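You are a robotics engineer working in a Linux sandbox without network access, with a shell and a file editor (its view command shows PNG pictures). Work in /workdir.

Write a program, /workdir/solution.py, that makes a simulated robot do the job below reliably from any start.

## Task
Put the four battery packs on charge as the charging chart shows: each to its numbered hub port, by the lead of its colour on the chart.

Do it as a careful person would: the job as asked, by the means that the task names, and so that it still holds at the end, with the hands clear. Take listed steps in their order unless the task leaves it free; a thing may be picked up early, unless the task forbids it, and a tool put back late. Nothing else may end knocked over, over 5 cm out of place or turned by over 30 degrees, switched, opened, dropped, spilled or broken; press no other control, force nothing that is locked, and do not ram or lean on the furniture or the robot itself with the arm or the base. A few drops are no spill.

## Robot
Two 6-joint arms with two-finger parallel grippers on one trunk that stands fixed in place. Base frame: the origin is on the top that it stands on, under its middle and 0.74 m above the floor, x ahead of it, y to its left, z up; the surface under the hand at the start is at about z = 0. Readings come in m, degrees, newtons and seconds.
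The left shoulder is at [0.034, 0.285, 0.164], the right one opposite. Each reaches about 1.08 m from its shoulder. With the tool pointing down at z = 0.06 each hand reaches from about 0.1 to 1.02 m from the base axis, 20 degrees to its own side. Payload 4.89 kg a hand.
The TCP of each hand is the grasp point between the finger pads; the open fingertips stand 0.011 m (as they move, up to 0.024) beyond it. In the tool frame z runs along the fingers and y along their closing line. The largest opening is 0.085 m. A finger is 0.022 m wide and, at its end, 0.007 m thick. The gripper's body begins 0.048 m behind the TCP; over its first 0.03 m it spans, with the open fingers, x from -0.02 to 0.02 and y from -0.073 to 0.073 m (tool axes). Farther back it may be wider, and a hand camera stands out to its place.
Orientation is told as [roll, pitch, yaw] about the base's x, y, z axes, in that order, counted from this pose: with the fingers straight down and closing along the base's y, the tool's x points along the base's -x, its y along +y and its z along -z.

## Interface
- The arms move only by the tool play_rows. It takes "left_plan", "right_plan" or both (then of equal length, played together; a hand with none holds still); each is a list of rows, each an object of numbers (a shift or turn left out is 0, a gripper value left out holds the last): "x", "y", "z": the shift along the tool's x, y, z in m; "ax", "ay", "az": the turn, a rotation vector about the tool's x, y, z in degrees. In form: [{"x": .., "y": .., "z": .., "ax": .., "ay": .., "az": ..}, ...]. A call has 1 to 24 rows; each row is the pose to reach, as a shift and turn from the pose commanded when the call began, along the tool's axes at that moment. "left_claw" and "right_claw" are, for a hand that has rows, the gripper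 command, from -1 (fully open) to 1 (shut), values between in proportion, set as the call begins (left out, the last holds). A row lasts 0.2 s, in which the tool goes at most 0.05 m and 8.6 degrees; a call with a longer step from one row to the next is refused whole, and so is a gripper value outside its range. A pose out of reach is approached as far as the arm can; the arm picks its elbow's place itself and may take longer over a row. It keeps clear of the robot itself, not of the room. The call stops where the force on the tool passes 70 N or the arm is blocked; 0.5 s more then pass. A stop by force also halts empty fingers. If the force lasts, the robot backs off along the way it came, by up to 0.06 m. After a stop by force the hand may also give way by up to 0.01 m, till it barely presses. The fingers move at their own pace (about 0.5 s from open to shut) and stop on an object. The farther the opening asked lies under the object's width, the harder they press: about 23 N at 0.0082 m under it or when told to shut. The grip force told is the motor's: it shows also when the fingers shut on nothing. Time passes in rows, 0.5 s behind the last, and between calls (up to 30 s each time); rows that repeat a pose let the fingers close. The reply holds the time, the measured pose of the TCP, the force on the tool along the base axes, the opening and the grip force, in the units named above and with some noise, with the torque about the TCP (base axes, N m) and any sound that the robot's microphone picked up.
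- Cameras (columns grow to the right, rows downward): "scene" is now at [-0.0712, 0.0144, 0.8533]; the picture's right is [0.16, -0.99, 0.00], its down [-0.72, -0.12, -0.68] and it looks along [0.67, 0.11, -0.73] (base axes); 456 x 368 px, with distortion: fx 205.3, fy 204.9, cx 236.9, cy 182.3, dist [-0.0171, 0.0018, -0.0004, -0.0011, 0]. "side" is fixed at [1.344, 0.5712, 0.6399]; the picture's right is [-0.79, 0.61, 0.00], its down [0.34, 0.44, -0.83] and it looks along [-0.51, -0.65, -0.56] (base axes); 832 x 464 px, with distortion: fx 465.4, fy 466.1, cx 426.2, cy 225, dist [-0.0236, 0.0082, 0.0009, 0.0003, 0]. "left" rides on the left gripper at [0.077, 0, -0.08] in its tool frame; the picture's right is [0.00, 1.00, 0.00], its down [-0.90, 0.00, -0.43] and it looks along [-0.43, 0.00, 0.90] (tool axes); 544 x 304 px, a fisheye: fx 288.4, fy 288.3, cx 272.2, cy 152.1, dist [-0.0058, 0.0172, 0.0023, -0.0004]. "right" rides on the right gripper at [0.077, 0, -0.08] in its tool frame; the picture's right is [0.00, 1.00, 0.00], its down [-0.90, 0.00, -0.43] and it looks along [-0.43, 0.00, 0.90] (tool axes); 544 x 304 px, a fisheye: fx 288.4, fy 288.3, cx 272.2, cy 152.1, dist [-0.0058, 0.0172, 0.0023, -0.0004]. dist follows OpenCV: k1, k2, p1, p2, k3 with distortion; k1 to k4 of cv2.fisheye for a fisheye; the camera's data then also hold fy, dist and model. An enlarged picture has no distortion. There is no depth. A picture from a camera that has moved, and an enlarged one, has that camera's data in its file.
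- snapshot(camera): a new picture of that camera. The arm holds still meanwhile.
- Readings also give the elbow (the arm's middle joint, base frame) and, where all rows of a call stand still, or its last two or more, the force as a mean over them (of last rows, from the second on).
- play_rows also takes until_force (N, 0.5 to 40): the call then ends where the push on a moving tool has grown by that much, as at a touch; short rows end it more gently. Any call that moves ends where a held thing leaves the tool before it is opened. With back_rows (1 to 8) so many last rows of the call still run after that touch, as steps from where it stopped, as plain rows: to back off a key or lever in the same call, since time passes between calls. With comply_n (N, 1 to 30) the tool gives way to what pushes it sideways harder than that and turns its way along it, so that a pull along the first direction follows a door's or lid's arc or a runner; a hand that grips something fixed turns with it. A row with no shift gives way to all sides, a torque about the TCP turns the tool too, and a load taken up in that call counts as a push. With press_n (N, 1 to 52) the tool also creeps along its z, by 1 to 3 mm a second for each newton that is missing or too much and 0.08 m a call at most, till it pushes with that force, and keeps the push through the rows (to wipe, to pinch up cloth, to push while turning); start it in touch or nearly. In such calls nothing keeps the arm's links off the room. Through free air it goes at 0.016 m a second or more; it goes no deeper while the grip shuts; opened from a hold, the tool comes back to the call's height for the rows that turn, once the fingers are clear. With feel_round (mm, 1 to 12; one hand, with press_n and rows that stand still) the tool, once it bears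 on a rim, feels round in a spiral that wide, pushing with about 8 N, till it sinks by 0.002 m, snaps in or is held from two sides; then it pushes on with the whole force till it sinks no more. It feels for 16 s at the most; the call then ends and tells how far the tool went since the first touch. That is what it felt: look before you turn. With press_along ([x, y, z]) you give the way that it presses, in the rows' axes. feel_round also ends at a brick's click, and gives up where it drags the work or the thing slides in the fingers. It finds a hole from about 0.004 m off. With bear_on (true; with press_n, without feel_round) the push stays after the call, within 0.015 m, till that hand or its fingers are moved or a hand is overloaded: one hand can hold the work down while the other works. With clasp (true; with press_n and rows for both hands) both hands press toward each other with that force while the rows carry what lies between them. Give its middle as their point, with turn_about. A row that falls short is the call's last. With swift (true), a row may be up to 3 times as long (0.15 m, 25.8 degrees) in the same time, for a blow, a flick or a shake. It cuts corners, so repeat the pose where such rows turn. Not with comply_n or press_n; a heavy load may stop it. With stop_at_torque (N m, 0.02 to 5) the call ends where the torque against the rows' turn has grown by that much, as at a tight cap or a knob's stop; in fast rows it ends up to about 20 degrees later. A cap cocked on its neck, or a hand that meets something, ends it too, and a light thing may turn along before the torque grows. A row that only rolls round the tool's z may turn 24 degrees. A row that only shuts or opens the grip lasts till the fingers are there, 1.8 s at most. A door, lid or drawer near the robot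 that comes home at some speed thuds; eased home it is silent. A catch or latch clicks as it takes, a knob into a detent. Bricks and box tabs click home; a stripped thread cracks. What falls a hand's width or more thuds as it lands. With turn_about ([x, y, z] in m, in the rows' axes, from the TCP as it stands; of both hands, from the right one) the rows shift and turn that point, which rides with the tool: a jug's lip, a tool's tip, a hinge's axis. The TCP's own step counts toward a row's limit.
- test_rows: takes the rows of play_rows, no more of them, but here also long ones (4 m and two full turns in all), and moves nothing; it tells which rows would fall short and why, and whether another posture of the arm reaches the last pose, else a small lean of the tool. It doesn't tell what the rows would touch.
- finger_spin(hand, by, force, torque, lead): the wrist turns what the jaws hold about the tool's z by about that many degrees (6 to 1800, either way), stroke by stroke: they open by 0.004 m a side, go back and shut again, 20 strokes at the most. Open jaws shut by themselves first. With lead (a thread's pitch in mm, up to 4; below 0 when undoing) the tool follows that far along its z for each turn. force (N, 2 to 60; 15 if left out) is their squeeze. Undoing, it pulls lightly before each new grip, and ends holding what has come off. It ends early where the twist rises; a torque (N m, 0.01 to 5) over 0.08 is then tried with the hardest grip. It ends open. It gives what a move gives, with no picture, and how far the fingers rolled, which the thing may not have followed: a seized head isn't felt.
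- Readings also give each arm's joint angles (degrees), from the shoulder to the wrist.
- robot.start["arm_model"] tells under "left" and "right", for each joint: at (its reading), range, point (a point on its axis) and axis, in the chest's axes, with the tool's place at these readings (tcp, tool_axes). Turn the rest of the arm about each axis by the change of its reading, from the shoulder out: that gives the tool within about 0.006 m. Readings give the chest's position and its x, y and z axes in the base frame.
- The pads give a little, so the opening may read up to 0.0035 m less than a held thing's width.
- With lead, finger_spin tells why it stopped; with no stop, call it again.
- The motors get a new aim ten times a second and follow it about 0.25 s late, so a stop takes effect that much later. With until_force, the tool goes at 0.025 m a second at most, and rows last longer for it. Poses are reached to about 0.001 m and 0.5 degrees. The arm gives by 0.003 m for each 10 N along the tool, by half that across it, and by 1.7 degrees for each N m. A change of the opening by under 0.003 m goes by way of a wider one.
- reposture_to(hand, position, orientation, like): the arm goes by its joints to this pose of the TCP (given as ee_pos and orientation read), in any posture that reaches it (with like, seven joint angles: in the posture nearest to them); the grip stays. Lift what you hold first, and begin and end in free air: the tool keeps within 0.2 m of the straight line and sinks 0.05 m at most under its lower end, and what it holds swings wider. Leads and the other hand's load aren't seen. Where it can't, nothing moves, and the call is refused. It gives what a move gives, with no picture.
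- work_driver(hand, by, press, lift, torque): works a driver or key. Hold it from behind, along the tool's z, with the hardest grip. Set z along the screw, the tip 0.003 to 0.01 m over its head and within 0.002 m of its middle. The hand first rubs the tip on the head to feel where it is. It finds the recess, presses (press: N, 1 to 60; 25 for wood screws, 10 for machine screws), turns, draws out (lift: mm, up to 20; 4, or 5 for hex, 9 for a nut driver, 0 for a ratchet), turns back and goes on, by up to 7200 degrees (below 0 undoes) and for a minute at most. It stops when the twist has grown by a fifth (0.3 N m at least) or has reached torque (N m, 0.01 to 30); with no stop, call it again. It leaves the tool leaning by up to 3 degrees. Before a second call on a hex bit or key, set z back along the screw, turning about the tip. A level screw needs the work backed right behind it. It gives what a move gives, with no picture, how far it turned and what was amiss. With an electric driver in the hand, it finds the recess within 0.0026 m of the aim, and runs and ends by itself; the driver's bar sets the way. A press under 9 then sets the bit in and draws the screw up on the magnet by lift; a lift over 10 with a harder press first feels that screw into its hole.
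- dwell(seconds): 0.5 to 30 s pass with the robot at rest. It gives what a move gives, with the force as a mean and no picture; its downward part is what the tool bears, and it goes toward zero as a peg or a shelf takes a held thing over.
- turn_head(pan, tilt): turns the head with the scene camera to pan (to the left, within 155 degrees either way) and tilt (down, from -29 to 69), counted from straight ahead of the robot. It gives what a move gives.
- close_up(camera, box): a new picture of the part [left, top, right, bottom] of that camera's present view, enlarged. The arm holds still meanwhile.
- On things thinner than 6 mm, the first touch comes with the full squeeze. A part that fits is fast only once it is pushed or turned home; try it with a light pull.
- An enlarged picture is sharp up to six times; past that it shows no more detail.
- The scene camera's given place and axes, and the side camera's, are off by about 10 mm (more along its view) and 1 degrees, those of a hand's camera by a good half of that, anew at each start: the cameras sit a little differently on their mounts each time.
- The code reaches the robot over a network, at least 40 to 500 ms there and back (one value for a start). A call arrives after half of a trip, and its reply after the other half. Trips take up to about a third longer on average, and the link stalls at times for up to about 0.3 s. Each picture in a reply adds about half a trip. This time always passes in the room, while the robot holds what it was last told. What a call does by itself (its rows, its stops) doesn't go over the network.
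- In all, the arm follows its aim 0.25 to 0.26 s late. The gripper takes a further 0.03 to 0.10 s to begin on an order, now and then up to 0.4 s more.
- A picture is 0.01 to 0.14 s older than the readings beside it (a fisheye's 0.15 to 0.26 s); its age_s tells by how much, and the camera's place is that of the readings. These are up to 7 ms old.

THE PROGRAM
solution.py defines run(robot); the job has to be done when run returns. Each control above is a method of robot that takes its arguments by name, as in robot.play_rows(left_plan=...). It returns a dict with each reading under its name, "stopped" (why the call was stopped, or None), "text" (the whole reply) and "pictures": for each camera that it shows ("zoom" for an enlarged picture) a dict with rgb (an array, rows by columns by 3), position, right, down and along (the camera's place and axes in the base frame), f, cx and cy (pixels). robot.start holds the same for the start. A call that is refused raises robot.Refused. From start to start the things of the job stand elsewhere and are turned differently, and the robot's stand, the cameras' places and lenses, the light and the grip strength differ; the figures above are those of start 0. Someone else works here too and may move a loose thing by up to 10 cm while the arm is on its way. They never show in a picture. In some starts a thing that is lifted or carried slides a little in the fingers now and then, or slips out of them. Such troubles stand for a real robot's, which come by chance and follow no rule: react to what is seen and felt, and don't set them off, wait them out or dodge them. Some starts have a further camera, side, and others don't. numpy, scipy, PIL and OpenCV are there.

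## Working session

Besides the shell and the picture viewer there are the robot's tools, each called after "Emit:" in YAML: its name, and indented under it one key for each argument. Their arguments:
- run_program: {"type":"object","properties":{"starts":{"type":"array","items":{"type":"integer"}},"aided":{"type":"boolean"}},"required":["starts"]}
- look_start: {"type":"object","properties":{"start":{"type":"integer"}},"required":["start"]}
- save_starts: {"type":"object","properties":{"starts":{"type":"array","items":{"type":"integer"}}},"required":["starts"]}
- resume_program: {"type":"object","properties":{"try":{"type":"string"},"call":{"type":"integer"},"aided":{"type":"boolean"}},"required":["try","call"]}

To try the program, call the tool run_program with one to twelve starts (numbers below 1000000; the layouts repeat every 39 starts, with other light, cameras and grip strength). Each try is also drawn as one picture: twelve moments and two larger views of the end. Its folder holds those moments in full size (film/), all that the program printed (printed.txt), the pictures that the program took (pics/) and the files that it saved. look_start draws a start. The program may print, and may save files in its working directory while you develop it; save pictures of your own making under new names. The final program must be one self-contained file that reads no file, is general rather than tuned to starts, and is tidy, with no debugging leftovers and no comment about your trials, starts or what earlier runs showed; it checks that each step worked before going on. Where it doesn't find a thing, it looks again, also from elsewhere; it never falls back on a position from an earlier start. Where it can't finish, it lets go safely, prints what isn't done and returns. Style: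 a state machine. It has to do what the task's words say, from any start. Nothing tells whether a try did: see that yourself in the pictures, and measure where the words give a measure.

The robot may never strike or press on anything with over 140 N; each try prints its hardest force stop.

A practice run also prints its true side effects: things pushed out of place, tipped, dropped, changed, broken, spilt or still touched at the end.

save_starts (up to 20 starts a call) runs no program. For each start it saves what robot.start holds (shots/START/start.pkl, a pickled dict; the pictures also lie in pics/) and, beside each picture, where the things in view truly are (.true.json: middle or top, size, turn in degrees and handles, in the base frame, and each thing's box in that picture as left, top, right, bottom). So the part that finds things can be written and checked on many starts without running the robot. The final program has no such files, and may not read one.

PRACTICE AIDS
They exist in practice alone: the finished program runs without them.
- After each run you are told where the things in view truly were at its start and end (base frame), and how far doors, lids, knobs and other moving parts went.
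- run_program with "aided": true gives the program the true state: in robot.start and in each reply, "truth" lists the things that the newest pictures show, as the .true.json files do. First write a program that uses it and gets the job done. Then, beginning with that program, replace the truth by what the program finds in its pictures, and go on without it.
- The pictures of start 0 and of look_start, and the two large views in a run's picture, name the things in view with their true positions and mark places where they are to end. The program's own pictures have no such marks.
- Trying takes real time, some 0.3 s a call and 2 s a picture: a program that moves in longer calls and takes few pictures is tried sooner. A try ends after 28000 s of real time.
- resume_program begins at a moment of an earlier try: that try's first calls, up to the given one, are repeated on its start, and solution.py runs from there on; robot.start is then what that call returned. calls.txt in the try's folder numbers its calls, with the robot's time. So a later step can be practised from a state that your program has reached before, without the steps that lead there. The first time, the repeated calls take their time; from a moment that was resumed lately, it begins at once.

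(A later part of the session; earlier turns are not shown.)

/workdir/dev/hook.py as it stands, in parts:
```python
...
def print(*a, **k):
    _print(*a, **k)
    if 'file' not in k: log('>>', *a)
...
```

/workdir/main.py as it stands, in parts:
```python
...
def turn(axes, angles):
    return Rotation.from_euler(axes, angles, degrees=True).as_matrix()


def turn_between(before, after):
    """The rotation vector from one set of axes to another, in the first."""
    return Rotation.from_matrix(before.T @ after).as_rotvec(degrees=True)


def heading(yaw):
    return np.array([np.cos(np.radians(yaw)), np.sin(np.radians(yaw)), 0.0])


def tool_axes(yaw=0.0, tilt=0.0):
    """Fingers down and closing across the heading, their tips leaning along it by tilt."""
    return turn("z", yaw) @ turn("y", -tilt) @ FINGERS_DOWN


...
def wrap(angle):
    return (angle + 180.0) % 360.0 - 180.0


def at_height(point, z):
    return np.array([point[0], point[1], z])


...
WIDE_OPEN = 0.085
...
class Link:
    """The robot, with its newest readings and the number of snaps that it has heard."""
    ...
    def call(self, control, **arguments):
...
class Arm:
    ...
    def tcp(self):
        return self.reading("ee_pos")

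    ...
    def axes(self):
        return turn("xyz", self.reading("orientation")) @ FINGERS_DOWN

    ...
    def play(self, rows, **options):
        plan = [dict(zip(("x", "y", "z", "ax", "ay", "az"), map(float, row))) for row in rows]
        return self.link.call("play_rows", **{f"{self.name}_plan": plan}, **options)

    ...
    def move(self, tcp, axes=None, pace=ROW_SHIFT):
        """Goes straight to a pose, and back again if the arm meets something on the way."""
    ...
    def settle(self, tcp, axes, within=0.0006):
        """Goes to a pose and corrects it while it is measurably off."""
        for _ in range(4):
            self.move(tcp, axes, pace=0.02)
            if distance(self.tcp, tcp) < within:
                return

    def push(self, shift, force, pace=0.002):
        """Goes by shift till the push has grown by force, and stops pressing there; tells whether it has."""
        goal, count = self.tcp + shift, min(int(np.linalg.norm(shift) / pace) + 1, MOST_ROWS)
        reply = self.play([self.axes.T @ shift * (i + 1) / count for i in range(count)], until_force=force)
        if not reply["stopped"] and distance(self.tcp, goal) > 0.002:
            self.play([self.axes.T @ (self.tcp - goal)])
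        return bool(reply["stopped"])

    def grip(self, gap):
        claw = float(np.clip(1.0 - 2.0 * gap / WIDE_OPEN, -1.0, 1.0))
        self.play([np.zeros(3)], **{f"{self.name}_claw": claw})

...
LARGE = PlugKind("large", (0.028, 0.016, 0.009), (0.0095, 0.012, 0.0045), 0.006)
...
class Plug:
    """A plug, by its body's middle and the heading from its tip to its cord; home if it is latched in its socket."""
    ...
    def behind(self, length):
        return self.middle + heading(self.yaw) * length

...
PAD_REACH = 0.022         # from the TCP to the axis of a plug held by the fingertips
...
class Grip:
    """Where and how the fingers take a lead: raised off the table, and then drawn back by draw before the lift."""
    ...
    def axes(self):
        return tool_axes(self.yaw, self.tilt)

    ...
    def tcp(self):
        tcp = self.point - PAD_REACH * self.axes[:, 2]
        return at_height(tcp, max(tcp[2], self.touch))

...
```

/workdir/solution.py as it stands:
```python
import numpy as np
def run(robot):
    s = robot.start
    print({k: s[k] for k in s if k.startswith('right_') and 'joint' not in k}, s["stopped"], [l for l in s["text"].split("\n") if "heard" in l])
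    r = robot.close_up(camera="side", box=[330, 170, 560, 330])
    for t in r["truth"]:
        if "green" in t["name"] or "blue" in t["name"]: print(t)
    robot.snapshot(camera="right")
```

Emit:
resume_program:
  try: "025_start130"
  call: 239
  aided: true

```text
start 130: the program ran to its end; ended at 468 s after 2 calls; force stops 0; side effects: sb leaflet was pushed out of place; picture: runs/031_start130/film.png
truly, at the start (base frame, m): green lead middle [0.984, -0.049, 0.003]; large green plug middle [0.847, -0.05, 0.005], turned 117.0 degrees; small green plug middle [0.902, -0.16, 0.004], turned 117.0 degrees; red lead middle [0.925, -0.336, 0.002]; large red plug middle [0.811, -0.258, 0.005], turned 82.0 degrees; small red plug middle [0.794, -0.381, 0.004], turned 82.0 degrees; yellow lead middle [0.998, 0.18, 0.003]; large yellow plug middle [0.9, 0.076, 0.005], turned 112.0 degrees; small yellow plug middle [0.864, 0.204, 0.004], turned 107.0 degrees; blue lead middle [0.955, 0.038, 0.003]; large blue plug middle [0.817, 0.03, 0.005], turned 66.0 degrees; small blue plug middle [0.867, 0.144, 0.004], turned 67.0 degrees; charging chart middle [0.461, -0.05, 0.133], turned 90.0 degrees; battery pack middle [0.66, -0.25, 0.028], turned 90.0 degrees; battery pack middle [0.66, 0.15, 0.028], turned 90.0 degrees; battery pack middle [0.66, -0.36, 0.028], turned 90.0 degrees
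truly, at the end (base frame, m): green lead middle [0.928, -0.036, 0.004]; large green plug middle [0.78, 0.043, 0.007], turned 86.0 degrees; small green plug middle [0.838, -0.131, 0.004], turned 91.0 degrees; red lead middle [0.925, -0.336, 0.002]; large red plug middle [0.811, -0.258, 0.005], turned 82.0 degrees; small red plug middle [0.794, -0.381, 0.004], turned 82.0 degrees; yellow lead middle [0.998, 0.18, 0.003]; large yellow plug middle [0.9, 0.076, 0.005], turned 112.0 degrees; small yellow plug middle [0.864, 0.204, 0.004], turned 107.0 degrees; blue lead middle [0.955, 0.038, 0.003]; large blue plug middle [0.817, 0.03, 0.005], turned 66.0 degrees; small blue plug middle [0.867, 0.144, 0.004], turned 67.0 degrees; battery pack middle [0.66, -0.25, 0.028], turned 90.0 degrees; battery pack middle [0.66, -0.36, 0.028], turned 90.0 degrees; battery pack middle [0.66, 0.26, 0.028], turned 90.0 degrees; charging chart middle [0.461, -0.05, 0.133], turned 90.0 degrees
{'right_ee_pos': [0.8099, -0.1691, 0.2593], 'right_orientation': [0.1, -4.9, 0.0], 'right_wrist_force': [0.0, 0.5, 0.1], 'right_ft_torque': [0.0, 0.01, -0.01], 'right_finger_gap': 0.0852, 'right_finger_force': 0.0, 'right_elbow': [0.3229, -0.3731, 0.4962]} None []
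{'name': 'green lead', 'centre': [0.928, -0.036, 0.004], 'corners': [[1.0, -0.082, 0.002], [0.959, 0.021, 0.002], [0.8, 0.042, 0.011], [0.857, -0.13, 0.004]], 'top_z': 0.012}
{'name': 'large green plug', 'centre': [0.78, 0.043, 0.007], 'size': [0.016, 0.009, 0.046], 'yaw': 86.0, 'tilt': 80, 'foot_top_z': [-0.002, 0.016]}
{'name': 'small green plug', 'centre': [0.838, -0.131, 0.004], 'size': [0.013, 0.009, 0.042], 'yaw': 91.0, 'tilt': 90, 'foot_top_z': [0.0, 0.009]}
{'name': 'blue lead', 'centre': [0.955, 0.038, 0.003], 'corners': [[1.025, 0.063, 0.002], [0.884, 0.136, 0.004], [0.836, 0.022, 0.005], [1.0, -0.025, 0.006]], 'top_z': 0.006}
{'name': 'large blue plug', 'centre': [0.817, 0.03, 0.005], 'size': [0.016, 0.009, 0.046], 'yaw': 66.0, 'tilt': 90, 'foot_top_z': [0.0, 0.009]}
{'name': 'small blue plug', 'centre': [0.867, 0.144, 0.004], 'size': [0.013, 0.009, 0.042], 'yaw': 67.0, 'tilt': 90, 'foot_top_z': [0.0, 0.009]}
```

```bash
cd /workdir && cat > tmp/exp_head.py <<'EOF'


np.set_printoptions(precision=4, suppress=True)
class Lab:
    def __init__(s, robot, name="right"):
        s.robot, s.link = robot, Link(robot)
        s.arm = arm = Arm.__new__(Arm); arm.link, arm.name, arm.side = s.link, name, -1
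        s.T = {}
    def see(s, tag, colour, cam=None):
        s.link.call("dwell", seconds=0.5)
        r = s.robot.close_up(camera="side", box=[330, 120, 730, 380])
        for t in r["truth"]: s.T[t["name"]] = t
        if cam:
            for t in s.robot.close_up(camera="right", box=[120, 0, 424, 304])["truth"]: s.T[t["name"]] = t
        print(tag, "gap %.1f" % (1000 * s.arm.gap), [(n[0], s.T[n]["centre"], s.T[n]["yaw"], s.T[n]["tilt"], s.T[n]["foot_top_z"]) for n in (f"large {colour} plug", f"small {colour} plug")])
    def plug(s, colour, k):
        t = s.T[f"{k.name} {colour} plug"]; yaw = t["yaw"] - 90
        return Plug(colour, k, np.array(t["centre"]) + heading(yaw) * (k.tip[0] - 0.008) / 2, wrap(yaw))
    def take(s, p, tilt=0):
        arm = s.arm; g = Grip(p.behind(p.kind.hold), p.yaw, tilt, p.kind.body[1])
        arm.grip(0.028); arm.move(g.tcp + 0.03 * Z, g.axes); arm.settle(g.tcp + 0.015 * Z, g.axes, .001)
        arm.push(-0.02 * Z, 3); arm.move(at_height(arm.tcp, max(arm.tcp[2] + .001, g.touch + .001))); arm.grip(0)
        return g
    def hover(s, y=-0.33):
        arm = s.arm; arm.move(arm.tcp + .03 * Z); arm.grip(WIDE_OPEN); arm.move(np.array([.83, y, .15]), tool_axes())
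EOF
cat main.py tmp/exp_head.py > solution.py; cat >> solution.py <<'EOF'
def run(robot):
    L = Lab(robot); arm = L.arm
    L.hover(); L.see("start", "red", 1)
    for i in range(4):
        p = L.plug("red", LARGE); g = L.take(p); L.see("held", "red")
        arm.move(np.array([0.80, p.middle[1], 0.085]), tool_axes(0, 0))
        piv = arm.tcp + PAD_REACH * arm.axes[:, 2]
        for a in (20, 40, 60, 75):
            ax = turn("x", a) @ tool_axes(0, 0)
            rows = [np.r_[arm.axes.T @ (piv - PAD_REACH * ax[:, 2] - arm.tcp) * f, turn_between(arm.axes, ax) * f] for f in (1/3, 2/3, 1)]
            arm.play(rows)
        L.see("rolled", "red")
        arm.grip(0.04); L.see("dropped", "red")
        ax = tool_axes(); tb = turn_between(arm.axes, ax); sh = arm.axes.T @ (0.05 * Z)
        arm.play([np.r_[sh * f, tb * f] for f in np.arange(1, 11) / 10])
        L.hover(); L.see("after", "red", 1)
EOF
```

```text
(no output)
```

Emit:
resume_program:
  try: "025_start130"
  call: 239
  aided: true

```text
start 130: the program ran to its end; ended at 592 s after 114 calls; force stops 0; side effects: sb leaflet was pushed out of place; picture: runs/032_start130/film.png
truly, at the start (base frame, m): green lead middle [0.984, -0.049, 0.003]; large green plug middle [0.847, -0.05, 0.005], turned 117.0 degrees; small green plug middle [0.902, -0.16, 0.004], turned 117.0 degrees; red lead middle [0.925, -0.336, 0.002]; large red plug middle [0.811, -0.258, 0.005], turned 82.0 degrees; small red plug middle [0.794, -0.381, 0.004], turned 82.0 degrees; yellow lead middle [0.998, 0.18, 0.003]; large yellow plug middle [0.9, 0.076, 0.005], turned 112.0 degrees; small yellow plug middle [0.864, 0.204, 0.004], turned 107.0 degrees; blue lead middle [0.955, 0.038, 0.003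]; large blue plug middle [0.817, 0.03, 0.005], turned 66.0 degrees; small blue plug middle [0.867, 0.144, 0.004], turned 67.0 degrees; charging chart middle [0.461, -0.05, 0.133], turned 90.0 degrees; battery pack middle [0.66, -0.25, 0.028], turned 90.0 degrees; battery pack middle [0.66, 0.15, 0.028], turned 90.0 degrees; battery pack middle [0.66, -0.36, 0.028], turned 90.0 degrees
truly, at the end (base frame, m): green lead middle [0.928, -0.036, 0.004]; large green plug middle [0.78, 0.043, 0.007], turned 86.0 degrees; small green plug middle [0.838, -0.131, 0.004], turned 91.0 degrees; red lead middle [0.915, -0.303, 0.002]; large red plug middle [0.794, -0.203, 0.005], turned 75.0 degrees; small red plug middle [0.794, -0.38, 0.004], turned 86.0 degrees; yellow lead middle [0.998, 0.18, 0.003]; large yellow plug middle [0.9, 0.076, 0.005], turned 112.0 degrees; small yellow plug middle [0.864, 0.204, 0.004], turned 107.0 degrees; blue lead middle [0.955, 0.038, 0.003]; large blue plug middle [0.817, 0.03, 0.005], turned 66.0 degrees; small blue plug middle [0.867, 0.144, 0.004], turned 67.0 degrees; battery pack middle [0.66, -0.36, 0.028], turned 90.0 degrees; battery pack middle [0.66, -0.25, 0.028], turned 90.0 degrees; battery pack middle [0.66, 0.26, 0.028], turned 90.0 degrees; battery pack middle [0.66, 0.15, 0.028], turned 90.0 degrees
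start gap 85.2 [('l', [0.811, -0.258, 0.005], 82.0, 90, [0.0, 0.009]), ('s', [0.794, -0.381, 0.004], 82.0, 90, [0.0, 0.009])]
held gap 15.8 [('l', [0.811, -0.259, 0.005], 83.0, 90, [0.0, 0.01]), ('s', [0.794, -0.381, 0.004], 82.0, 90, [0.0, 0.009])]
rolled gap 15.8 [('l', [0.795, -0.261, 0.065], 91.0, 90, [0.056, 0.074]), ('s', [0.794, -0.381, 0.004], 82.0, 90, [0.0, 0.009])]
dropped gap 39.9 [('l', [0.796, -0.243, 0.005], 83.0, 90, [0.0, 0.009]), ('s', [0.794, -0.381, 0.004], 82.0, 90, [0.0, 0.009])]
after gap 84.8 [('l', [0.796, -0.243, 0.005], 83.0, 90, [0.0, 0.009]), ('s', [0.794, -0.381, 0.004], 82.0, 90, [0.0, 0.009])]
held gap 15.9 [('l', [0.796, -0.243, 0.005], 83.0, 90, [0.0, 0.01]), ('s', [0.794, -0.381, 0.004], 82.0, 90, [0.0, 0.009])]
rolled gap 15.9 [('l', [0.795, -0.239, 0.064], 90.0, 90, [0.055, 0.073]), ('s', [0.794, -0.381, 0.004], 82.0, 90, [0.0, 0.009])]
dropped gap 39.9 [('l', [0.792, -0.226, 0.005], 77.0, 90, [0.0, 0.009]), ('s', [0.794, -0.381, 0.004], 82.0, 90, [0.0, 0.009])]
after gap 84.9 [('l', [0.792, -0.226, 0.005], 77.0, 90, [0.0, 0.009]), ('s', [0.794, -0.381, 0.004], 82.0, 90, [0.0, 0.009])]
held gap 15.9 [('l', [0.793, -0.225, 0.005], 77.0, 90, [0.0, 0.009]), ('s', [0.794, -0.381, 0.004], 82.0, 90, [0.0, 0.009])]
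rolled gap 15.9 [('l', [0.797, -0.23, 0.063], 91.0, 90, [0.054, 0.072]), ('s', [0.794, -0.381, 0.004], 83.0, 90, [0.0, 0.009])]
dropped gap 40.1 [('l', [0.796, -0.218, 0.005], 78.0, 90, [0.0, 0.009]), ('s', [0.794, -0.38, 0.004], 84.0, 90, [0.0, 0.009])]
after gap 85.1 [('l', [0.796, -0.218, 0.005], 78.0, 90, [0.0, 0.009]), ('s', [0.794, -0.38, 0.004], 84.0, 90, [0.0, 0.009])]
held gap 15.9 [('l', [0.796, -0.218, 0.005], 79.0, 90, [0.0, 0.01]), ('s', [0.794, -0.38, 0.004], 84.0, 90, [0.0, 0.009])]
rolled gap 15.9 [('l', [0.792, -0.222, 0.063], 92.0, 89, [0.053, 0.072]), ('s', [0.794, -0.38, 0.004], 85.0, 90, [0.0, 0.009])]
dropped gap 39.7 [('l', [0.794, -0.203, 0.005], 75.0, 90, [0.0, 0.009]), ('s', [0.794, -0.38, 0.004], 86.0, 90, [0.0, 0.009])]
after gap 84.6 [('l', [0.794, -0.203, 0.005], 75.0, 90, [0.0, 0.009]), ('s', [0.794, -0.38, 0.004], 86.0, 90, [0.0, 0.009])]
```

```bash
cd /workdir && cp main.py solution.py && cmp main.py old/main_025.py && echo same && wc -l src/*.py main.py && ls
```

```text
same
   289 src/a_base.py
    49 src/b_glyphs.py
   132 src/c_labels.py
   251 src/d_things.py
   295 src/e_leads.py
   648 src/f_job.py
  1664 main.py
  3328 total
dev
main.py
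old
pics
runs
shots
solution.py
src
start0
tmp
```

```bash
cd /workdir && cat src/e_leads.py
```

```text
# ---------------------------------------------------------------- leads

LEAD_LENGTH, LEAD_POINTS = 0.475, 25
STIFFNESS, SET_SHARE, PLUG_DRAG, SOCKET_DRAG, LIFTED_POINTS = 2.5, 0.7, 8.0, 300.0, 4
FORECAST_DOUBT, WIDEST_SPAN = 0.012, 0.33
TRACE_STEP, TRACE_TURNS, TRACE_BEAM = 0.006, np.radians([-45, -28, -15, -6, 0, 6, 15, 28, 45]), 2000


def flat(points):
    """Points of the table as complex numbers."""
    return points @ [1, 1j, 0]


def resample(line, count):
    run = np.r_[0.0, np.cumsum(distance(line[1:], line[:-1]))]
    return np.array([np.interp(np.linspace(0, run[-1], count), run, values) for values in line.T]).T


class Crossing(NamedTuple):
    """Where one lead passes under another: from which side, and how far along each of them."""
    lower: str
    upper: str
    side: int
    along_lower: float
    along_upper: float

    def flipped(self):
        return Crossing(self.upper, self.lower, -self.side, self.along_upper, self.along_lower)

    def slip(self, other):
        """How far it has to slide along the upper lead to become the other crossing."""
        return abs(self.along_upper - other.along_upper) if self[:3] == other[:3] else np.inf


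@dataclass(frozen=True, eq=False)
class Lead:
    """A lead: its large and its small plug, its line from the one to the other, and how far that may be off."""
    plugs: tuple
    line: np.ndarray
    doubt: float = 0.0

    @cached_property
    def colour(self):
        return self.plugs[0].colour

    @cached_property
    def loose(self):
        return any(plug.lying for plug in self.plugs)

    def place(self, along):
        return np.array([np.interp(along, np.linspace(0, LEAD_LENGTH, LEAD_POINTS), values) for values in self.line.T])

    def line_from(self, kind):
        return self.line if kind is LARGE else self.line[::-1]

    def shows_in(self, view):
        return view.shows(np.array([plug.middle + aside * Y for plug in self.plugs for aside in (-0.025, 0.025)]))

    def spans(self, plug):
        """Whether the lead lets this plug go to its place without pulling at a socket."""
        far = self.plugs[plug.kind is LARGE]
        return far.lying or distance(plug.behind(0.04), far.behind(0.04)) < WIDEST_SPAN

    @cache
    def moved(self, plug):
        """How the lead would lie with this plug carried to its place: bending and dragging as little as it can."""
        old, far = flat(self.line_from(plug.kind)), self.plugs[plug.kind is LARGE]
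        begin, first, step = flat(plug.middle), np.radians(plug.yaw), LEAD_LENGTH / (LEAD_POINTS - 1)
        drag = np.ones(LEAD_POINTS - 1)
        drag[:LIFTED_POINTS], drag[-2:] = 0.0, PLUG_DRAG if far.lying else SOCKET_DRAG
        before = np.unwrap(np.r_[first, np.angle(np.diff(old))])[1:]

        def shape(angles):
            return begin + np.cumsum(step * np.exp(1j * np.r_[first, angles]))

        def work(angles):
            slip = shape(angles) - old[1:]
            size, bends = np.hypot(np.abs(slip), 0.003), np.diff(np.r_[first, angles]) - SET_SHARE * np.diff(before)
            pull = np.cumsum((drag * slip / size)[::-1])[::-1][1:]
            slope = (pull.conj() * 1j * step * np.exp(1j * angles)).real - 2 * STIFFNESS * np.diff(np.r_[bends, 0.0])
            return drag @ size + STIFFNESS * bends @ bends, slope

        new = np.r_[begin, shape(minimize(work, before[1:], jac=True, method="L-BFGS-B").x)]
        line = np.c_[new.real, new.imag, np.full(LEAD_POINTS, LYING_HEIGHT)]
        if far.lying and abs(new[-1] - old[-1]) > 0.005:
            far = replace(far, middle=at_height(np.round(line[-1], 2), LYING_HEIGHT),
                          yaw=round(np.angle(new[-2] - new[-1], deg=True), -1))
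        order = 1 if plug.kind is LARGE else -1
        return Lead((plug, far)[::order], line[::order], FORECAST_DOUBT)

    @cache
    def crowds(self, plug):
        """How much this lead is in the way of fingers that take the plug, from 0 to 1."""
        if not plug.lying:
            return 0.0
        line = self.line_from(plug.kind)[4:] if plug.colour == self.colour else self.line
        room = segment_distance(resample(line, 80), plug.behind(-0.012), plug.behind(0.010)).min()
        return float(np.clip((0.024 + self.doubt - room) / (0.008 + 1.5 * self.doubt), 0.0, 1.0))

    @cache
    def crossings(self, other):
        """The crossings with the other lead, each told as if this were the lower one."""
        a, b, step = flat(self.line), flat(other.line), LEAD_LENGTH / (LEAD_POINTS - 1)
        way, other_way, apart = np.diff(a)[:, None], np.diff(b), b[:-1] - a[:-1, None]
        sine = (way.conj() * other_way).imag + 1e-15
        share, other_share = ((apart.conj() * along).imag / sine for along in (other_way, way))
        hits = zip(*np.nonzero((np.abs(share - 0.5) < 0.4999) & (np.abs(other_share - 0.5) < 0.4999)))
        return tuple(Crossing(self.colour, other.colour, int(np.sign(sine[i, j])),
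                              step * (i + share[i, j]), step * (j + other_share[i, j])) for i, j in hits)


def trace_lead(patch, row, plugs):
    """The lead of these plugs: the smooth line of its length that keeps best to its colour.

    Given one plug only, the other is taken to lie hidden where that line ends.
    """
    first, last = plugs[0], plugs[-1]
    own = cv2.GaussianBlur(np.clip(patch.maps[first.colour], 0, 1).astype(np.float32), (0, 0), 1.0)
    hidden = patch.near(patch.dark, 0.008) & (row.gap(patch.points) > 0.02)
    toll = 1.0 - np.max([np.minimum(own / 0.8, 1.0), 0.65 * patch.shown(*COLOURS), 0.8 * hidden], axis=0)
    corner = patch.points[0, 0]
    begin, end = (flat(patch.view.slide_to_height(plug.behind(0.02), patch.height) - corner) for plug in (first, last))
    trails, angles, costs = np.array([[begin]]), np.radians([first.yaw]), np.zeros(1)
    least, trail = np.inf, None
    for length in np.arange(0.04 + TRACE_STEP, LEAD_LENGTH + 0.07, TRACE_STEP):
        angles = np.add.outer(angles, TRACE_TURNS).ravel()
        heads = trails[:, -1].repeat(len(TRACE_TURNS)) + TRACE_STEP * np.exp(1j * angles)
        costs = np.add.outer(costs, TRACE_TURNS ** 2).ravel()
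        costs += map_coordinates(toll, np.array([heads.real, heads.imag]) / patch.step, order=1, cval=0.3)
        order = np.argsort(costs)
        cells = np.round(heads / 0.003) + 1000 * np.round(angles % (2 * np.pi) / 0.25)
        kept = order[np.sort(np.unique(cells[order], return_index=True)[1])[:TRACE_BEAM]]
        trails, angles, costs = np.c_[trails[kept // len(TRACE_TURNS)], heads[kept]], angles[kept], costs[kept]
        misses = 300 * np.abs(trails[:, -1] - end) + 2 * np.cos(angles - np.radians(last.yaw))
        totals = costs + misses * (last is not first)
        total = totals.min() + 100 * max(abs(length - LEAD_LENGTH), 0.015)
        if total < least:
            least, trail = total, trails[np.argmin(totals)]
    cord = corner + np.outer(trail.real, X) + np.outer(trail.imag, Y)
    if last is first:
        last = Plug(first.colour, KINDS[first.kind is LARGE], cord[-1], np.angle(trail[-4] - trail[-1], deg=True))
    sag = np.maximum(np.arange(len(trail)) * TRACE_STEP / 4 - 0.004, 0.0)
    heights = np.maximum(np.maximum(first.middle[2] - sag, last.middle[2] - sag[::-1]), patch.height)
    line = resample(np.vstack([first.middle, patch.view.slide_to_height(cord, heights), last.middle]), LEAD_POINTS)
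    line[:, 2], order = LYING_HEIGHT, 1 if first.kind is LARGE else -1
    return Lead((first, last)[::order], line[::order])


def apart_from(point, plugs, view):
    """Whether the view shows this point of the table clear of these plugs."""
    return all(distance(point, view.slide_to_height(plug.middle, LYING_HEIGHT)) > 0.012 for plug in plugs)


def find_plugs(patch, row, colour, socketed, latched):
    """The plugs of this colour: those seen in their sockets, and the loose ones found clear of the seats taken."""
    kinds, fits, loose = [kind for kind in KINDS if kind not in [plug.kind for plug in socketed]], [], []
    for spot in patch.lumps(colour)[:10] if kinds else []:
        if row.gap(patch.view.slide_to_height(spot, PACK_TOP)) > 0 < row.gap(spot) and spot[0] < row.face + 0.29:
            fits.append(fit_plug(patch.view, colour, spot, 0.0005))
    for fit in sorted(fits, key=lambda fit: -fit.match):
        if fit.match > 0.65 and apart_from(fit.middle, socketed + latched + loose, patch.view):
            loose.append(fit)
    if len(loose) >= len(kinds):
        loose = sorted(loose[:len(kinds)], key=lambda fit: -fit.largeness)
        loose = [replace(fit, kind=kind) for fit, kind in zip(loose, kinds)]
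    return socketed + loose


def uppermost(view, point, first, second):
    """1 if the cord of the first colour runs unbroken over the second's near the point, -1 if under it, else 0."""
    patch = Patch(view, point, 0.07, 0.07, 0.0004)
    meeting = patch.near(patch.shown(first), 0.002) & patch.near(patch.shown(second), 0.002)
    if not meeting.any():
        return 0
    nearest = patch.points[meeting][np.argmin(distance(patch.points[meeting], point))]
    window = patch.near(meeting & (distance(patch.points, nearest) < 0.014), 0.007)

    def wholeness(colour):
        areas = cv2.connectedComponentsWithStats(np.uint8(patch.shown(colour) & window))[2][1:, cv2.CC_STAT_AREA]
        return areas.max() / areas.sum()

    lead = wholeness(first) - wholeness(second)
    return int(np.sign(lead)) if abs(lead) > 0.1 else 0


# ---------------------------------------------------------------- the order of the moves

SWAP_COST, SHIFT_COST, CROWDING_COST, HOOK_COST = 0.6, 1.3, 3.0, 10.0
LOOP_COST, NUDGE_COST, DRAG_COST, TUG_COST = 2.0, 0.4, 5.0, 1.0
MOST_SLIP = 0.12          # how far a cord slides under another without taking it along
LATER = 0.97              # what a cost counts for each step that it is put off
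PLANS_KEPT = 8000


class Lay(NamedTuple):
    """How the leads lie: the crossings of each two of them, and the rivals' twist."""
    leads: tuple
    crossings: tuple
    twist: int


class Step(NamedTuple):
    arm: Arm
    plug: Plug
    hardship: float


class Course(NamedTuple):
    """The steps still to come, their whole cost, and the twist that they leave."""
    cost: float
    steps: tuple
    twist: int


def twist_of(crossings):
    return sum(crossing.side for crossing in crossings)


def crowding(lay, plug):
    return CROWDING_COST * sum(lead.crowds(plug) for lead in lay.leads)


class Planner:
    """Orders the moves so that no plug gets buried, no lead is dragged along, and two rival leads don't end hooked.

    A lead that is carried passes over the others, but stays under those that lay on it. The rivals are the two
    leads that a hook would pull taut.
    """

    def __init__(self, seats, rivals, effort):
        self.seats, self.rivals = seats, rivals
        self.effort, self.meeting = cache(effort), cache(self.meeting)
        self.courses = lru_cache(PLANS_KEPT)(self.courses)

    def meeting(self, old, new, other, crossings):
        """For a lead carried from old to new: its crossings with the other, the twist added, and the harm done."""
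        over, under, drag = list(new.crossings(other)), [], 0.0
        for before in (crossing for crossing in crossings if crossing.lower == old.colour):
            after = min(over, key=before.slip, default=None)
            slip = min(before.slip(after) / MOST_SLIP, 1.0) if after else 1.0
            if slip < 1.0:
                over.remove(after)
                under.append(after)
            drag += slip ** 2 + min(2 * distance(old.place(before.along_lower), new.place(before.along_lower)), 0.2)
        harm = drag * (DRAG_COST if other.loose else TUG_COST) + NUDGE_COST * sum(map(new.crowds, other.plugs))
        twist = twist_of(other.crossings(new)) - twist_of(other.crossings(old))
        kept = (under if new.loose else []) + [crossing.flipped() for crossing in over if other.loose]
        return frozenset(kept), twist if {old.colour, other.colour} == self.rivals else 0, harm

    def outcome(self, lay, plug):
        """The lay once this plug has been carried to its place, and the harm done."""
        old = next(lead for lead in lay.leads if lead.colour == plug.colour)
        new = old.moved(plug)
        pairs, twist, harm = list(lay.crossings), lay.twist, LOOP_COST * bool(new.crossings(new))
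        for i, pair in enumerate(combinations(lay.leads, 2)):
            if old in pair:
                pairs[i], added, more = self.meeting(old, new, pair[pair[0] is old], pairs[i])
                twist, harm = twist + added, harm + more
        return Lay(tuple(new if lead is old else lead for lead in lay.leads), tuple(pairs), twist), harm

    def courses(self, lay):
        """For each arm, the best course that begins with a step of its own."""
        found = {}
        for plug in (plug for lead in lay.leads for plug in lead.plugs if not plug.home):
            after, harm = self.outcome(lay, self.seats[plug.key])
            harm += crowding(lay, plug)
            for arm, effort in self.effort(plug).items():
                rest = self.best(after, arm)
                cost = effort + harm + LATER * rest.cost
                if arm not in found or cost < found[arm].cost:
                    found[arm] = Course(cost, (Step(arm, plug, effort + harm), *rest.steps), rest.twist)
        return found

    def best(self, lay, arm):
        """The best course with this arm at work."""
        courses = (Course(course.cost + SWAP_COST * (first is not arm), course.steps, course.twist)
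                   for first, course in self.courses(lay).items())
        return min(courses, key=attrgetter("cost"), default=Course(HOOK_COST * (abs(lay.twist) // 2), (), lay.twist))

    def best_shift(self, lay, arm, plug, places, limit):
        """The least cost under the limit if the plug is first laid at one of the places, and the plug so laid."""
        shifts, tried, best = [], Counter(), None
        for laid in places:
            after, harm = self.outcome(lay, laid)
            harm += crowding(lay, plug) + crowding(after, laid)
            shifts.append((SHIFT_COST + 2.0 * distance(plug.middle, laid.middle) + harm, after, laid))
        for cost, after, laid in sorted(shifts, key=lambda shift: shift[0]):
            pattern = after.twist, *map(len, after.crossings)
            tried[pattern] += 1
            if tried[pattern] <= 6 and cost < limit:
                cost += LATER * self.best(after, arm).cost
                limit, best = (cost, laid) if cost < limit else (limit, best)
        return limit, best
```

```bash
cd /workdir && sed -n 1,330p src/f_job.py
```

```text
# ---------------------------------------------------------------- grips

PAD_REACH = 0.022         # from the TCP to the axis of a plug held by the fingertips
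FINGER_WIDTH, FINGER_THICKNESS, FINGER_PLAY = 0.022, 0.007, 0.005
APPROACH = 0.028          # how far above a grip the hand arrives and leaves
NOSE_HOLD = -0.012        # the foremost hold, counted back from a plug's middle
INSERT_TILTS, FETCH_TILTS, MOST_YAW = (10, 5, 0), (0, 10, 20, 28), 135
KNUCKLES = np.array([(x, y, 0.0) for x in (-0.021, 0.011) for y in (-0.04, 0.04)])
CLEAR = 8.0               # square millimetres of cord under the fingers that count as none


@dataclass(frozen=True, eq=False)
class Grip:
    """Where and how the fingers take a lead: raised off the table, and then drawn back by draw before the lift."""
    point: np.ndarray
    yaw: float
    tilt: float
    width: float
    raised: float = 0.001
    draw: float = 0.0

    @property
    def axes(self):
        return tool_axes(self.yaw, self.tilt)

    @property
    def carried_tilt(self):
        return min(self.tilt, max(INSERT_TILTS))

    @property
    def touch(self):
        """The height of the TCP with the fingertips on the table."""
        return 0.0238 * np.cos(np.radians(self.tilt)) + FINGER_WIDTH / 2 * np.sin(np.radians(self.tilt))

    @property
    def tcp(self):
        tcp = self.point - PAD_REACH * self.axes[:, 2]
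        return at_height(tcp, max(tcp[2], self.touch))

    def clears(self, row):
        """Whether the fingers' knuckles find room beside the row when their tips are on the table."""
        return row.gap(self.point + KNUCKLES @ turn("z", self.yaw).T).min() > 0.001


def rate_holds(patch, plug, row):
    """The ways to take hold of a lying plug, each with the clutter that the fingers meet there; the best first."""
    length, width, _ = plug.kind.body
    foreign = patch.shown(*(colour for colour in COLOURS if colour != plug.colour))
    others = foreign | patch.shown(plug.colour) & ~patch.near(patch.outline(plug), 0.002)
    others |= row.gap(patch.points) < 0.003
    along, across = patch.local(plug.middle, plug.yaw)
    nose = -length / 2 - plug.kind.tip[0]

    def rated(point, yaw, width, drawback):
        ahead, aside = np.abs(patch.local(point, yaw))
        zone = (ahead < FINGER_WIDTH / 2 + 0.002) & (aside < width / 2 + FINGER_PLAY + FINGER_THICKNESS + 0.001)
        between = aside < width / 2 + 0.0025
        clutter = patch.area(zone & others & ~between) + 3 * patch.area(zone & foreign & between)
        cover = others & (np.abs(across) < plug.kind.body[1] / 2 + 0.004) & (along > nose)
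        cover &= along < min((point - plug.middle) @ heading(plug.yaw), length / 2)
        draw = along[cover].max() - nose + 0.006 if patch.area(cover) > CLEAR else 0.0
        raised = 0.0 if width == CORD_WIDTH else 0.001 if clutter < CLEAR else CORD_WIDTH
        return max(clutter, CLEAR) + drawback, Grip(point, yaw, 0.0, width, raised, draw)

    found = [rated(plug.behind(back), plug.yaw, width, drawback)
             for back, drawback in ((plug.kind.hold, 0), (-0.003, 3), (0.015, 5), (NOSE_HOLD, 8)) if plug.match]
    found += [rated(at_height(point, CORD_WIDTH / 2), yaw, CORD_WIDTH, 40 + 400 * distance(point, plug.middle))
              for point, yaw in patch.follow_cord(plug, 0.078) if distance(point, plug.middle) > 0.028]
    return sorted((entry for entry in found if entry[1].clears(row)), key=lambda entry: entry[0])


def sits_straight(plug, seat):
    return distance(plug.middle, seat.middle) < 0.004 and abs(wrap(plug.yaw - seat.yaw)) < 7


# ---------------------------------------------------------------- the job

MARGIN, LEAST_MARGIN = 0.008, 0.002  # between an arm and a stand
CARRY_HEIGHT, HOVER_HEIGHT = 0.05, 0.115
SEATING_FORCE = 16
AIMS = ((0, 0), (0, 0.002), (0, -0.002), (0.002, 0), (-0.002, 0))
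FETCH_COST, STUCK_COST = 3.0, 8.0
MOST_TRIES, MOST_CHECKS, MOST_SETBACKS, MOST_SURVEYS = 9, 4, 20, 6


class Job:
    """A state machine: each state is a method that gives the next state."""

    def __init__(self, robot):
        self.link = Link(robot)
        self.arm, self.other = Arm(self.link, "right"), Arm(self.link, "left")
        self.leaflet = self.leaflet_home = self.chart = self.row = None
        self.labels, self.facing, self.plan, self.seats = {}, 0.0, {}, {}
        self.leads, self.rivals, self.lay, self.planner, self.rooms = {}, set(), Lay((), (), 0), None, {}
        self.offered, self.latched, self.checked = set(), set(), set()
        self.tries, self.failures, self.checks = Counter(), Counter(), Counter()
        self.plug = self.goal = self.grip = self.offset = None
        self.fallback, self.trouble, self.setbacks, self.idle_swaps = self.look_for_leaflet, None, 0, 0

    def run(self):
        state = self.look_for_leaflet
        while state:
            try:
                state = state()
            except Trouble as trouble:
                print(f"{state.__name__}: {trouble}")
                self.trouble, self.setbacks = trouble, self.setbacks + 1
                state = self.recover if self.setbacks < MOST_SETBACKS + MOST_SURVEYS else None
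        self.report()

    # ------------------------------------------------------------ places and reach

    @property
    def hub(self):
        return hub_middle(self.labels)

    def leaflet_aside(self, arm):
        """Where the leaflet is out of this arm's way."""
        if self.leaflet:
            x = (self.leaflet_home or self.leaflet).top[0] + 0.045
            return Stand(np.array([x, -0.085 * arm.side, STAND_TOP]), 180.0)

    def obstacles(self, leaflet):
        return np.vstack([-Z, *(thing.points for thing in (leaflet, self.chart, self.row) if thing)])

    def room(self, arm, grip):
        """The arm's room at the grip and above it, once the leaflet is out of its way."""
        key = arm, *np.round(grip.tcp, 3), round(grip.yaw), grip.tilt
        if key not in self.rooms:
            obstacles = self.obstacles(self.leaflet_aside(arm))
            self.rooms[key] = min(arm.clearance(grip.tcp + up * Z, grip.axes, obstacles) for up in (APPROACH, 0.0))
        return self.rooms[key]

    def direct_grip(self, arm, plug):
        """A grip by which this arm can take the plug and put it in, or None."""
        seat = self.seats[plug.key]
        for tilt in INSERT_TILTS if abs(plug.yaw) < MOST_YAW else ():
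            grip = Grip(plug.behind(plug.kind.hold), plug.yaw, tilt, plug.kind.body[1])
            entry = replace(grip, point=seat.behind(plug.kind.hold + 0.02), yaw=seat.yaw)
            if self.room(arm, entry) > MARGIN and self.room(arm, grip) > MARGIN:
                return grip

    def fetching_grips(self, arm, holds):
        """The holds that this arm reaches, turned and tilted to suit it; failing that, those it only just reaches."""
        choices = [[replace(hold, yaw=yaw, tilt=tilt) for yaw in (wrap(hold.yaw), wrap(hold.yaw + 180))
                    if abs(yaw) < MOST_YAW for tilt in FETCH_TILTS] for hold in holds]
        easy = [next((grip for grip in grips if self.room(arm, grip) > MARGIN), None) for grips in choices]
        tight = (grip for grips in choices for grip in grips if self.room(arm, grip) > LEAST_MARGIN)
        return list(filter(None, easy)) or sorted(tight, key=lambda grip: -self.room(arm, grip))

    def any_grip(self, arm, plug):
        if plug.lying and self.tries[plug.key] < MOST_TRIES:
            holds = [Grip(plug.behind(back), plug.yaw, 0.0, plug.kind.body[1]) for back in (0.0, NOSE_HOLD)]
            return next(iter(self.fetching_grips(arm, holds)), None)

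    def effort(self, plug):
        """The arms that can get on with this plug, each with what it costs; under None if neither can."""
        arms = (self.arm, self.other) if self.tries[plug.key] < MOST_TRIES else ()
        fetches = ((arm, self.any_grip(arm, plug)) for arm in arms)
        return ({arm: 0.0 for arm in arms if self.direct_grip(arm, plug)}
                or {arm: FETCH_COST + (self.room(arm, grip) < MARGIN) for arm, grip in fetches if grip}
                or {None: STUCK_COST})

    def has_room(self, tcp, axes, margin=MARGIN):
        return self.arm.clearance(tcp, axes, self.obstacles(self.leaflet)) > margin

    def go(self, tcp, axes, pace=ROW_SHIFT):
        """Goes to a pose: straight if the arm has room all the way, else drawn in to the row."""
        arm = self.arm
        if not self.has_room(tcp, axes, 0.0):
            raise Trouble(f"the {arm.name} arm has no room at {np.round(tcp, 2)}")
        way = ((arm.tcp + share * (tcp - arm.tcp), axes_between(arm.axes, axes, share))
               for share in np.linspace(0.15, 0.85, 6))
        if self.row and not all(self.has_room(*pose, LEAST_MARGIN) for pose in way):
            height = max(arm.tcp[2], tcp[2], CARRY_HEIGHT + PAD_REACH)
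            for place, pose in ((arm.tcp, arm.axes), (tcp, axes)):
                arm.move(np.array([min(place[0], self.row.face + 0.06), place[1], height]), pose, pace)
        arm.move(tcp, axes, pace)

    def views(self, poses, boxes=list):
        """The views from those poses, given as (tcp, yaw, tilt), at which the arm has room."""
        for tcp, yaw, tilt in poses:
            if self.has_room(np.array(tcp), tool_axes(yaw, tilt)):
                self.go(np.array(tcp), tool_axes(yaw, tilt))
                yield self.arm.look(*boxes())

    def park(self, arm):
        """Takes the hand up and to its own side; drawn in and upright, it stays within reach as it rises."""
        upright = tool_axes(tool_yaw(arm.axes))
        if arm.tcp[2] < 0.19:
            arm.move(np.array([min(arm.tcp[0], 0.8), arm.tcp[1], 0.2]), upright)
        if arm.tcp[0] < 0.65 and arm.tcp[2] < 0.39:
            arm.move(at_height(arm.tcp, 0.4), upright)
        arm.move(np.array([0.56, 0.27 * arm.side, 0.4]), tool_axes())

    def swap_arms(self):
        self.park(self.arm)
        self.arm, self.other = self.other, self.arm

    # ------------------------------------------------------------ the survey

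    def find_leaflet_again(self):
        x, y = self.leaflet.top[:2] if self.leaflet else (0.24, -0.03)
        views = self.views(((x + 0.015, y + aside * self.arm.side, 0.47), 0, -20) for aside in (0.02, 0.09, -0.05))
        found = next(filter(None, map(find_leaflet, views)), None)
        if self.leaflet and not found:
            raise Trouble("the leaflet was not found again")
        self.leaflet = found

    def look_for_leaflet(self):
        """The leaflet stands between the shoulders, where a far reach would bring an upper arm down on it."""
        for arm in (self.other, self.arm):
            self.park(arm)
            arm.grip(WIDE_OPEN)
        self.find_leaflet_again()
        return self.survey

    def survey(self):
        """Finds the hub and the packs, and by their labels calibrates this hand's camera."""
        self.fallback = self.survey
        arm, side, vary = self.arm, self.arm.side, 0.004 * self.setbacks
        middle = self.hub[1] if self.labels else 0.0
        self.park(arm)
        for view in self.views(((x + vary, middle + aside * side, 0.28), 0, 0)
                               for x in (0.62, 0.70) for aside in (0.1, -0.04, 0.24)):
            hub = find_hub(view)
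            if hub is not None:
                break
        else:
            raise Trouble("the hub was not found")
        poses = [((hub[0] + ahead - vary, hub[1] + (aside + vary) * side, z), yaw * side, tilt)
                 for ahead, aside, z, yaw, tilt in (
                     (-0.05, 0.04, 0.16, 0, 10), (-0.01, 0.10, 0.16, 0, -15), (0.0, 0.02, 0.17, -80, 0),
                     (0.0, 0.08, 0.17, -160, 0), (-0.03, 0.22, 0.15, 0, 0), (0.0, 0.16, 0.17, 80, 0))]
        views = [view, *self.views(poses)]
        arm.move(arm.tcp + 0.05 * Z, tool_axes())
        labels, self.facing = calibrate(views, hub)
        arm.mount = view.mount
        self.labels.update({name: place for name, place in labels.items()
                            if name not in self.labels or (place[1] - hub[1]) * side > 0})
        return self.hand_over if self.plan else self.read_plan

    def read_plan(self):
        """Reads the chart, and sees where its stand is."""
        guess = Stand(at_height(self.hub - 0.3 * X, STAND_TOP), 0.0)
        x, y = self.hub[:2]
        for view in self.views(((x + ahead, y + aside, 0.28), 0, tilt) for ahead, aside, tilt in (
                (-0.13, -0.02, -35), (-0.14, 0.04, -30), (-0.12, -0.10, -38), (-0.16, -0.02, -30))):
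            reading = read_chart(view, guess)
            if reading:
                self.chart, self.plan, self.rooms = reading[0], self.plan or reading[1], {}
                if self.seats:
                    return self.make_room
                print("chart:", ", ".join(f"pack {letter} by the {colour} lead to port {digit}"
                                          for colour, (letter, digit) in self.plan.items()))
                return self.hand_over
        raise Trouble("the chart could not be read")

    def hand_over(self):
        """Gives the other arm its turn, with a survey of its own if its camera is not calibrated yet."""
        self.swap_arms()
        return self.assign_sockets if self.arm.mount.any() else self.survey

    def assign_sockets(self):
        """Gives each plug its seat: the large one in the hub's port, the small one in the pack."""
        if any(letter not in self.labels for letter, _ in self.plan.values()):
            raise Trouble("not all packs of the chart were found")
        for colour, (letter, digit) in self.plan.items():
            for kind, label, setback in ((LARGE, digit, DIGIT_SETBACK), (SMALL, letter, LETTER_SETBACK)):
                middle = self.labels[label] + heading(self.facing) * (setback + kind.body[0] / 2 + 0.0005)
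                self.seats[colour, kind] = Plug(colour, kind, at_height(middle, SOCKET_HEIGHT), self.facing, home=True)
        spans = {colour: sorted(self.seats[colour, kind].middle[1] for kind in KINDS) for colour in self.plan}
        gaps = {(a, b): max(spans[a][0] - spans[b][1], spans[b][0] - spans[a][1]) for a, b in combinations(spans, 2)}
        self.rivals = set(max(gaps, key=gaps.get)) if max(gaps.values()) > 0 else set()
        sides = [place[1] for place in self.labels.values()]
        self.row, self.setbacks = Row(self.hub[0] + DIGIT_SETBACK, min(sides) - 0.05, max(sides) + 0.05), 0
        return self.make_room

    # ------------------------------------------------------------ the leaflet

    def slide_leaflet(self, goal):
        """Slides the leaflet by its top edge till it is seen at the goal."""
        arm = self.arm

        def pose(stand, depth):
            axes = turn("z", stand.yaw - 180) @ turn("y", STAND_LEAN) @ tool_axes(-90 * arm.side)
            return stand.top + depth * axes[:, 2], axes

        for _ in range(4):
            if distance(self.leaflet.top, goal.top) < 0.012 and abs(wrap(self.leaflet.yaw - goal.yaw)) < 5:
                return
            arm.move(*pose(self.leaflet, -0.09))
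            arm.move(*pose(self.leaflet, -0.04))
            if not arm.push(0.052 * arm.axes[:, 2], 4, pace=0.005):
                for gap in (0.025, 0.012, 0.0):
                    arm.grip(gap)
            if 0.001 < arm.gap < 0.01:
                self.leaflet_home = self.leaflet_home or self.leaflet
                rear, front = sorted((self.leaflet, goal), key=lambda stand: stand.top[0])
                for stand in (Stand(np.array([front.top[0], rear.top[1], STAND_TOP]), goal.yaw), goal):
                    arm.move(*pose(stand, 0.012), pace=0.012)
                    self.leaflet = stand
            arm.grip(WIDE_OPEN)
            arm.move(arm.tcp - 0.1 * arm.axes[:, 2])
            self.find_leaflet_again()
        raise Trouble("the leaflet did not slide to its place")

    def make_room(self):
        self.fallback = self.make_room
        if self.leaflet:
            self.park(self.arm)
            self.arm.grip(WIDE_OPEN)
            self.find_leaflet_again()
            self.slide_leaflet(self.leaflet_aside(self.arm))
            self.park(self.arm)
        return self.overview

    # ------------------------------------------------------------ choosing the next move

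    @property
    def all_latched(self):
        return len(self.latched) == len(self.seats)

    def latched_seats(self, colour):
        return [self.seats[colour, kind] for kind in KINDS if (colour, kind) in self.latched]

    def plugs_in(self, patch, colour):
        """The plugs of this colour that the patch shows, in their sockets or loose."""
```

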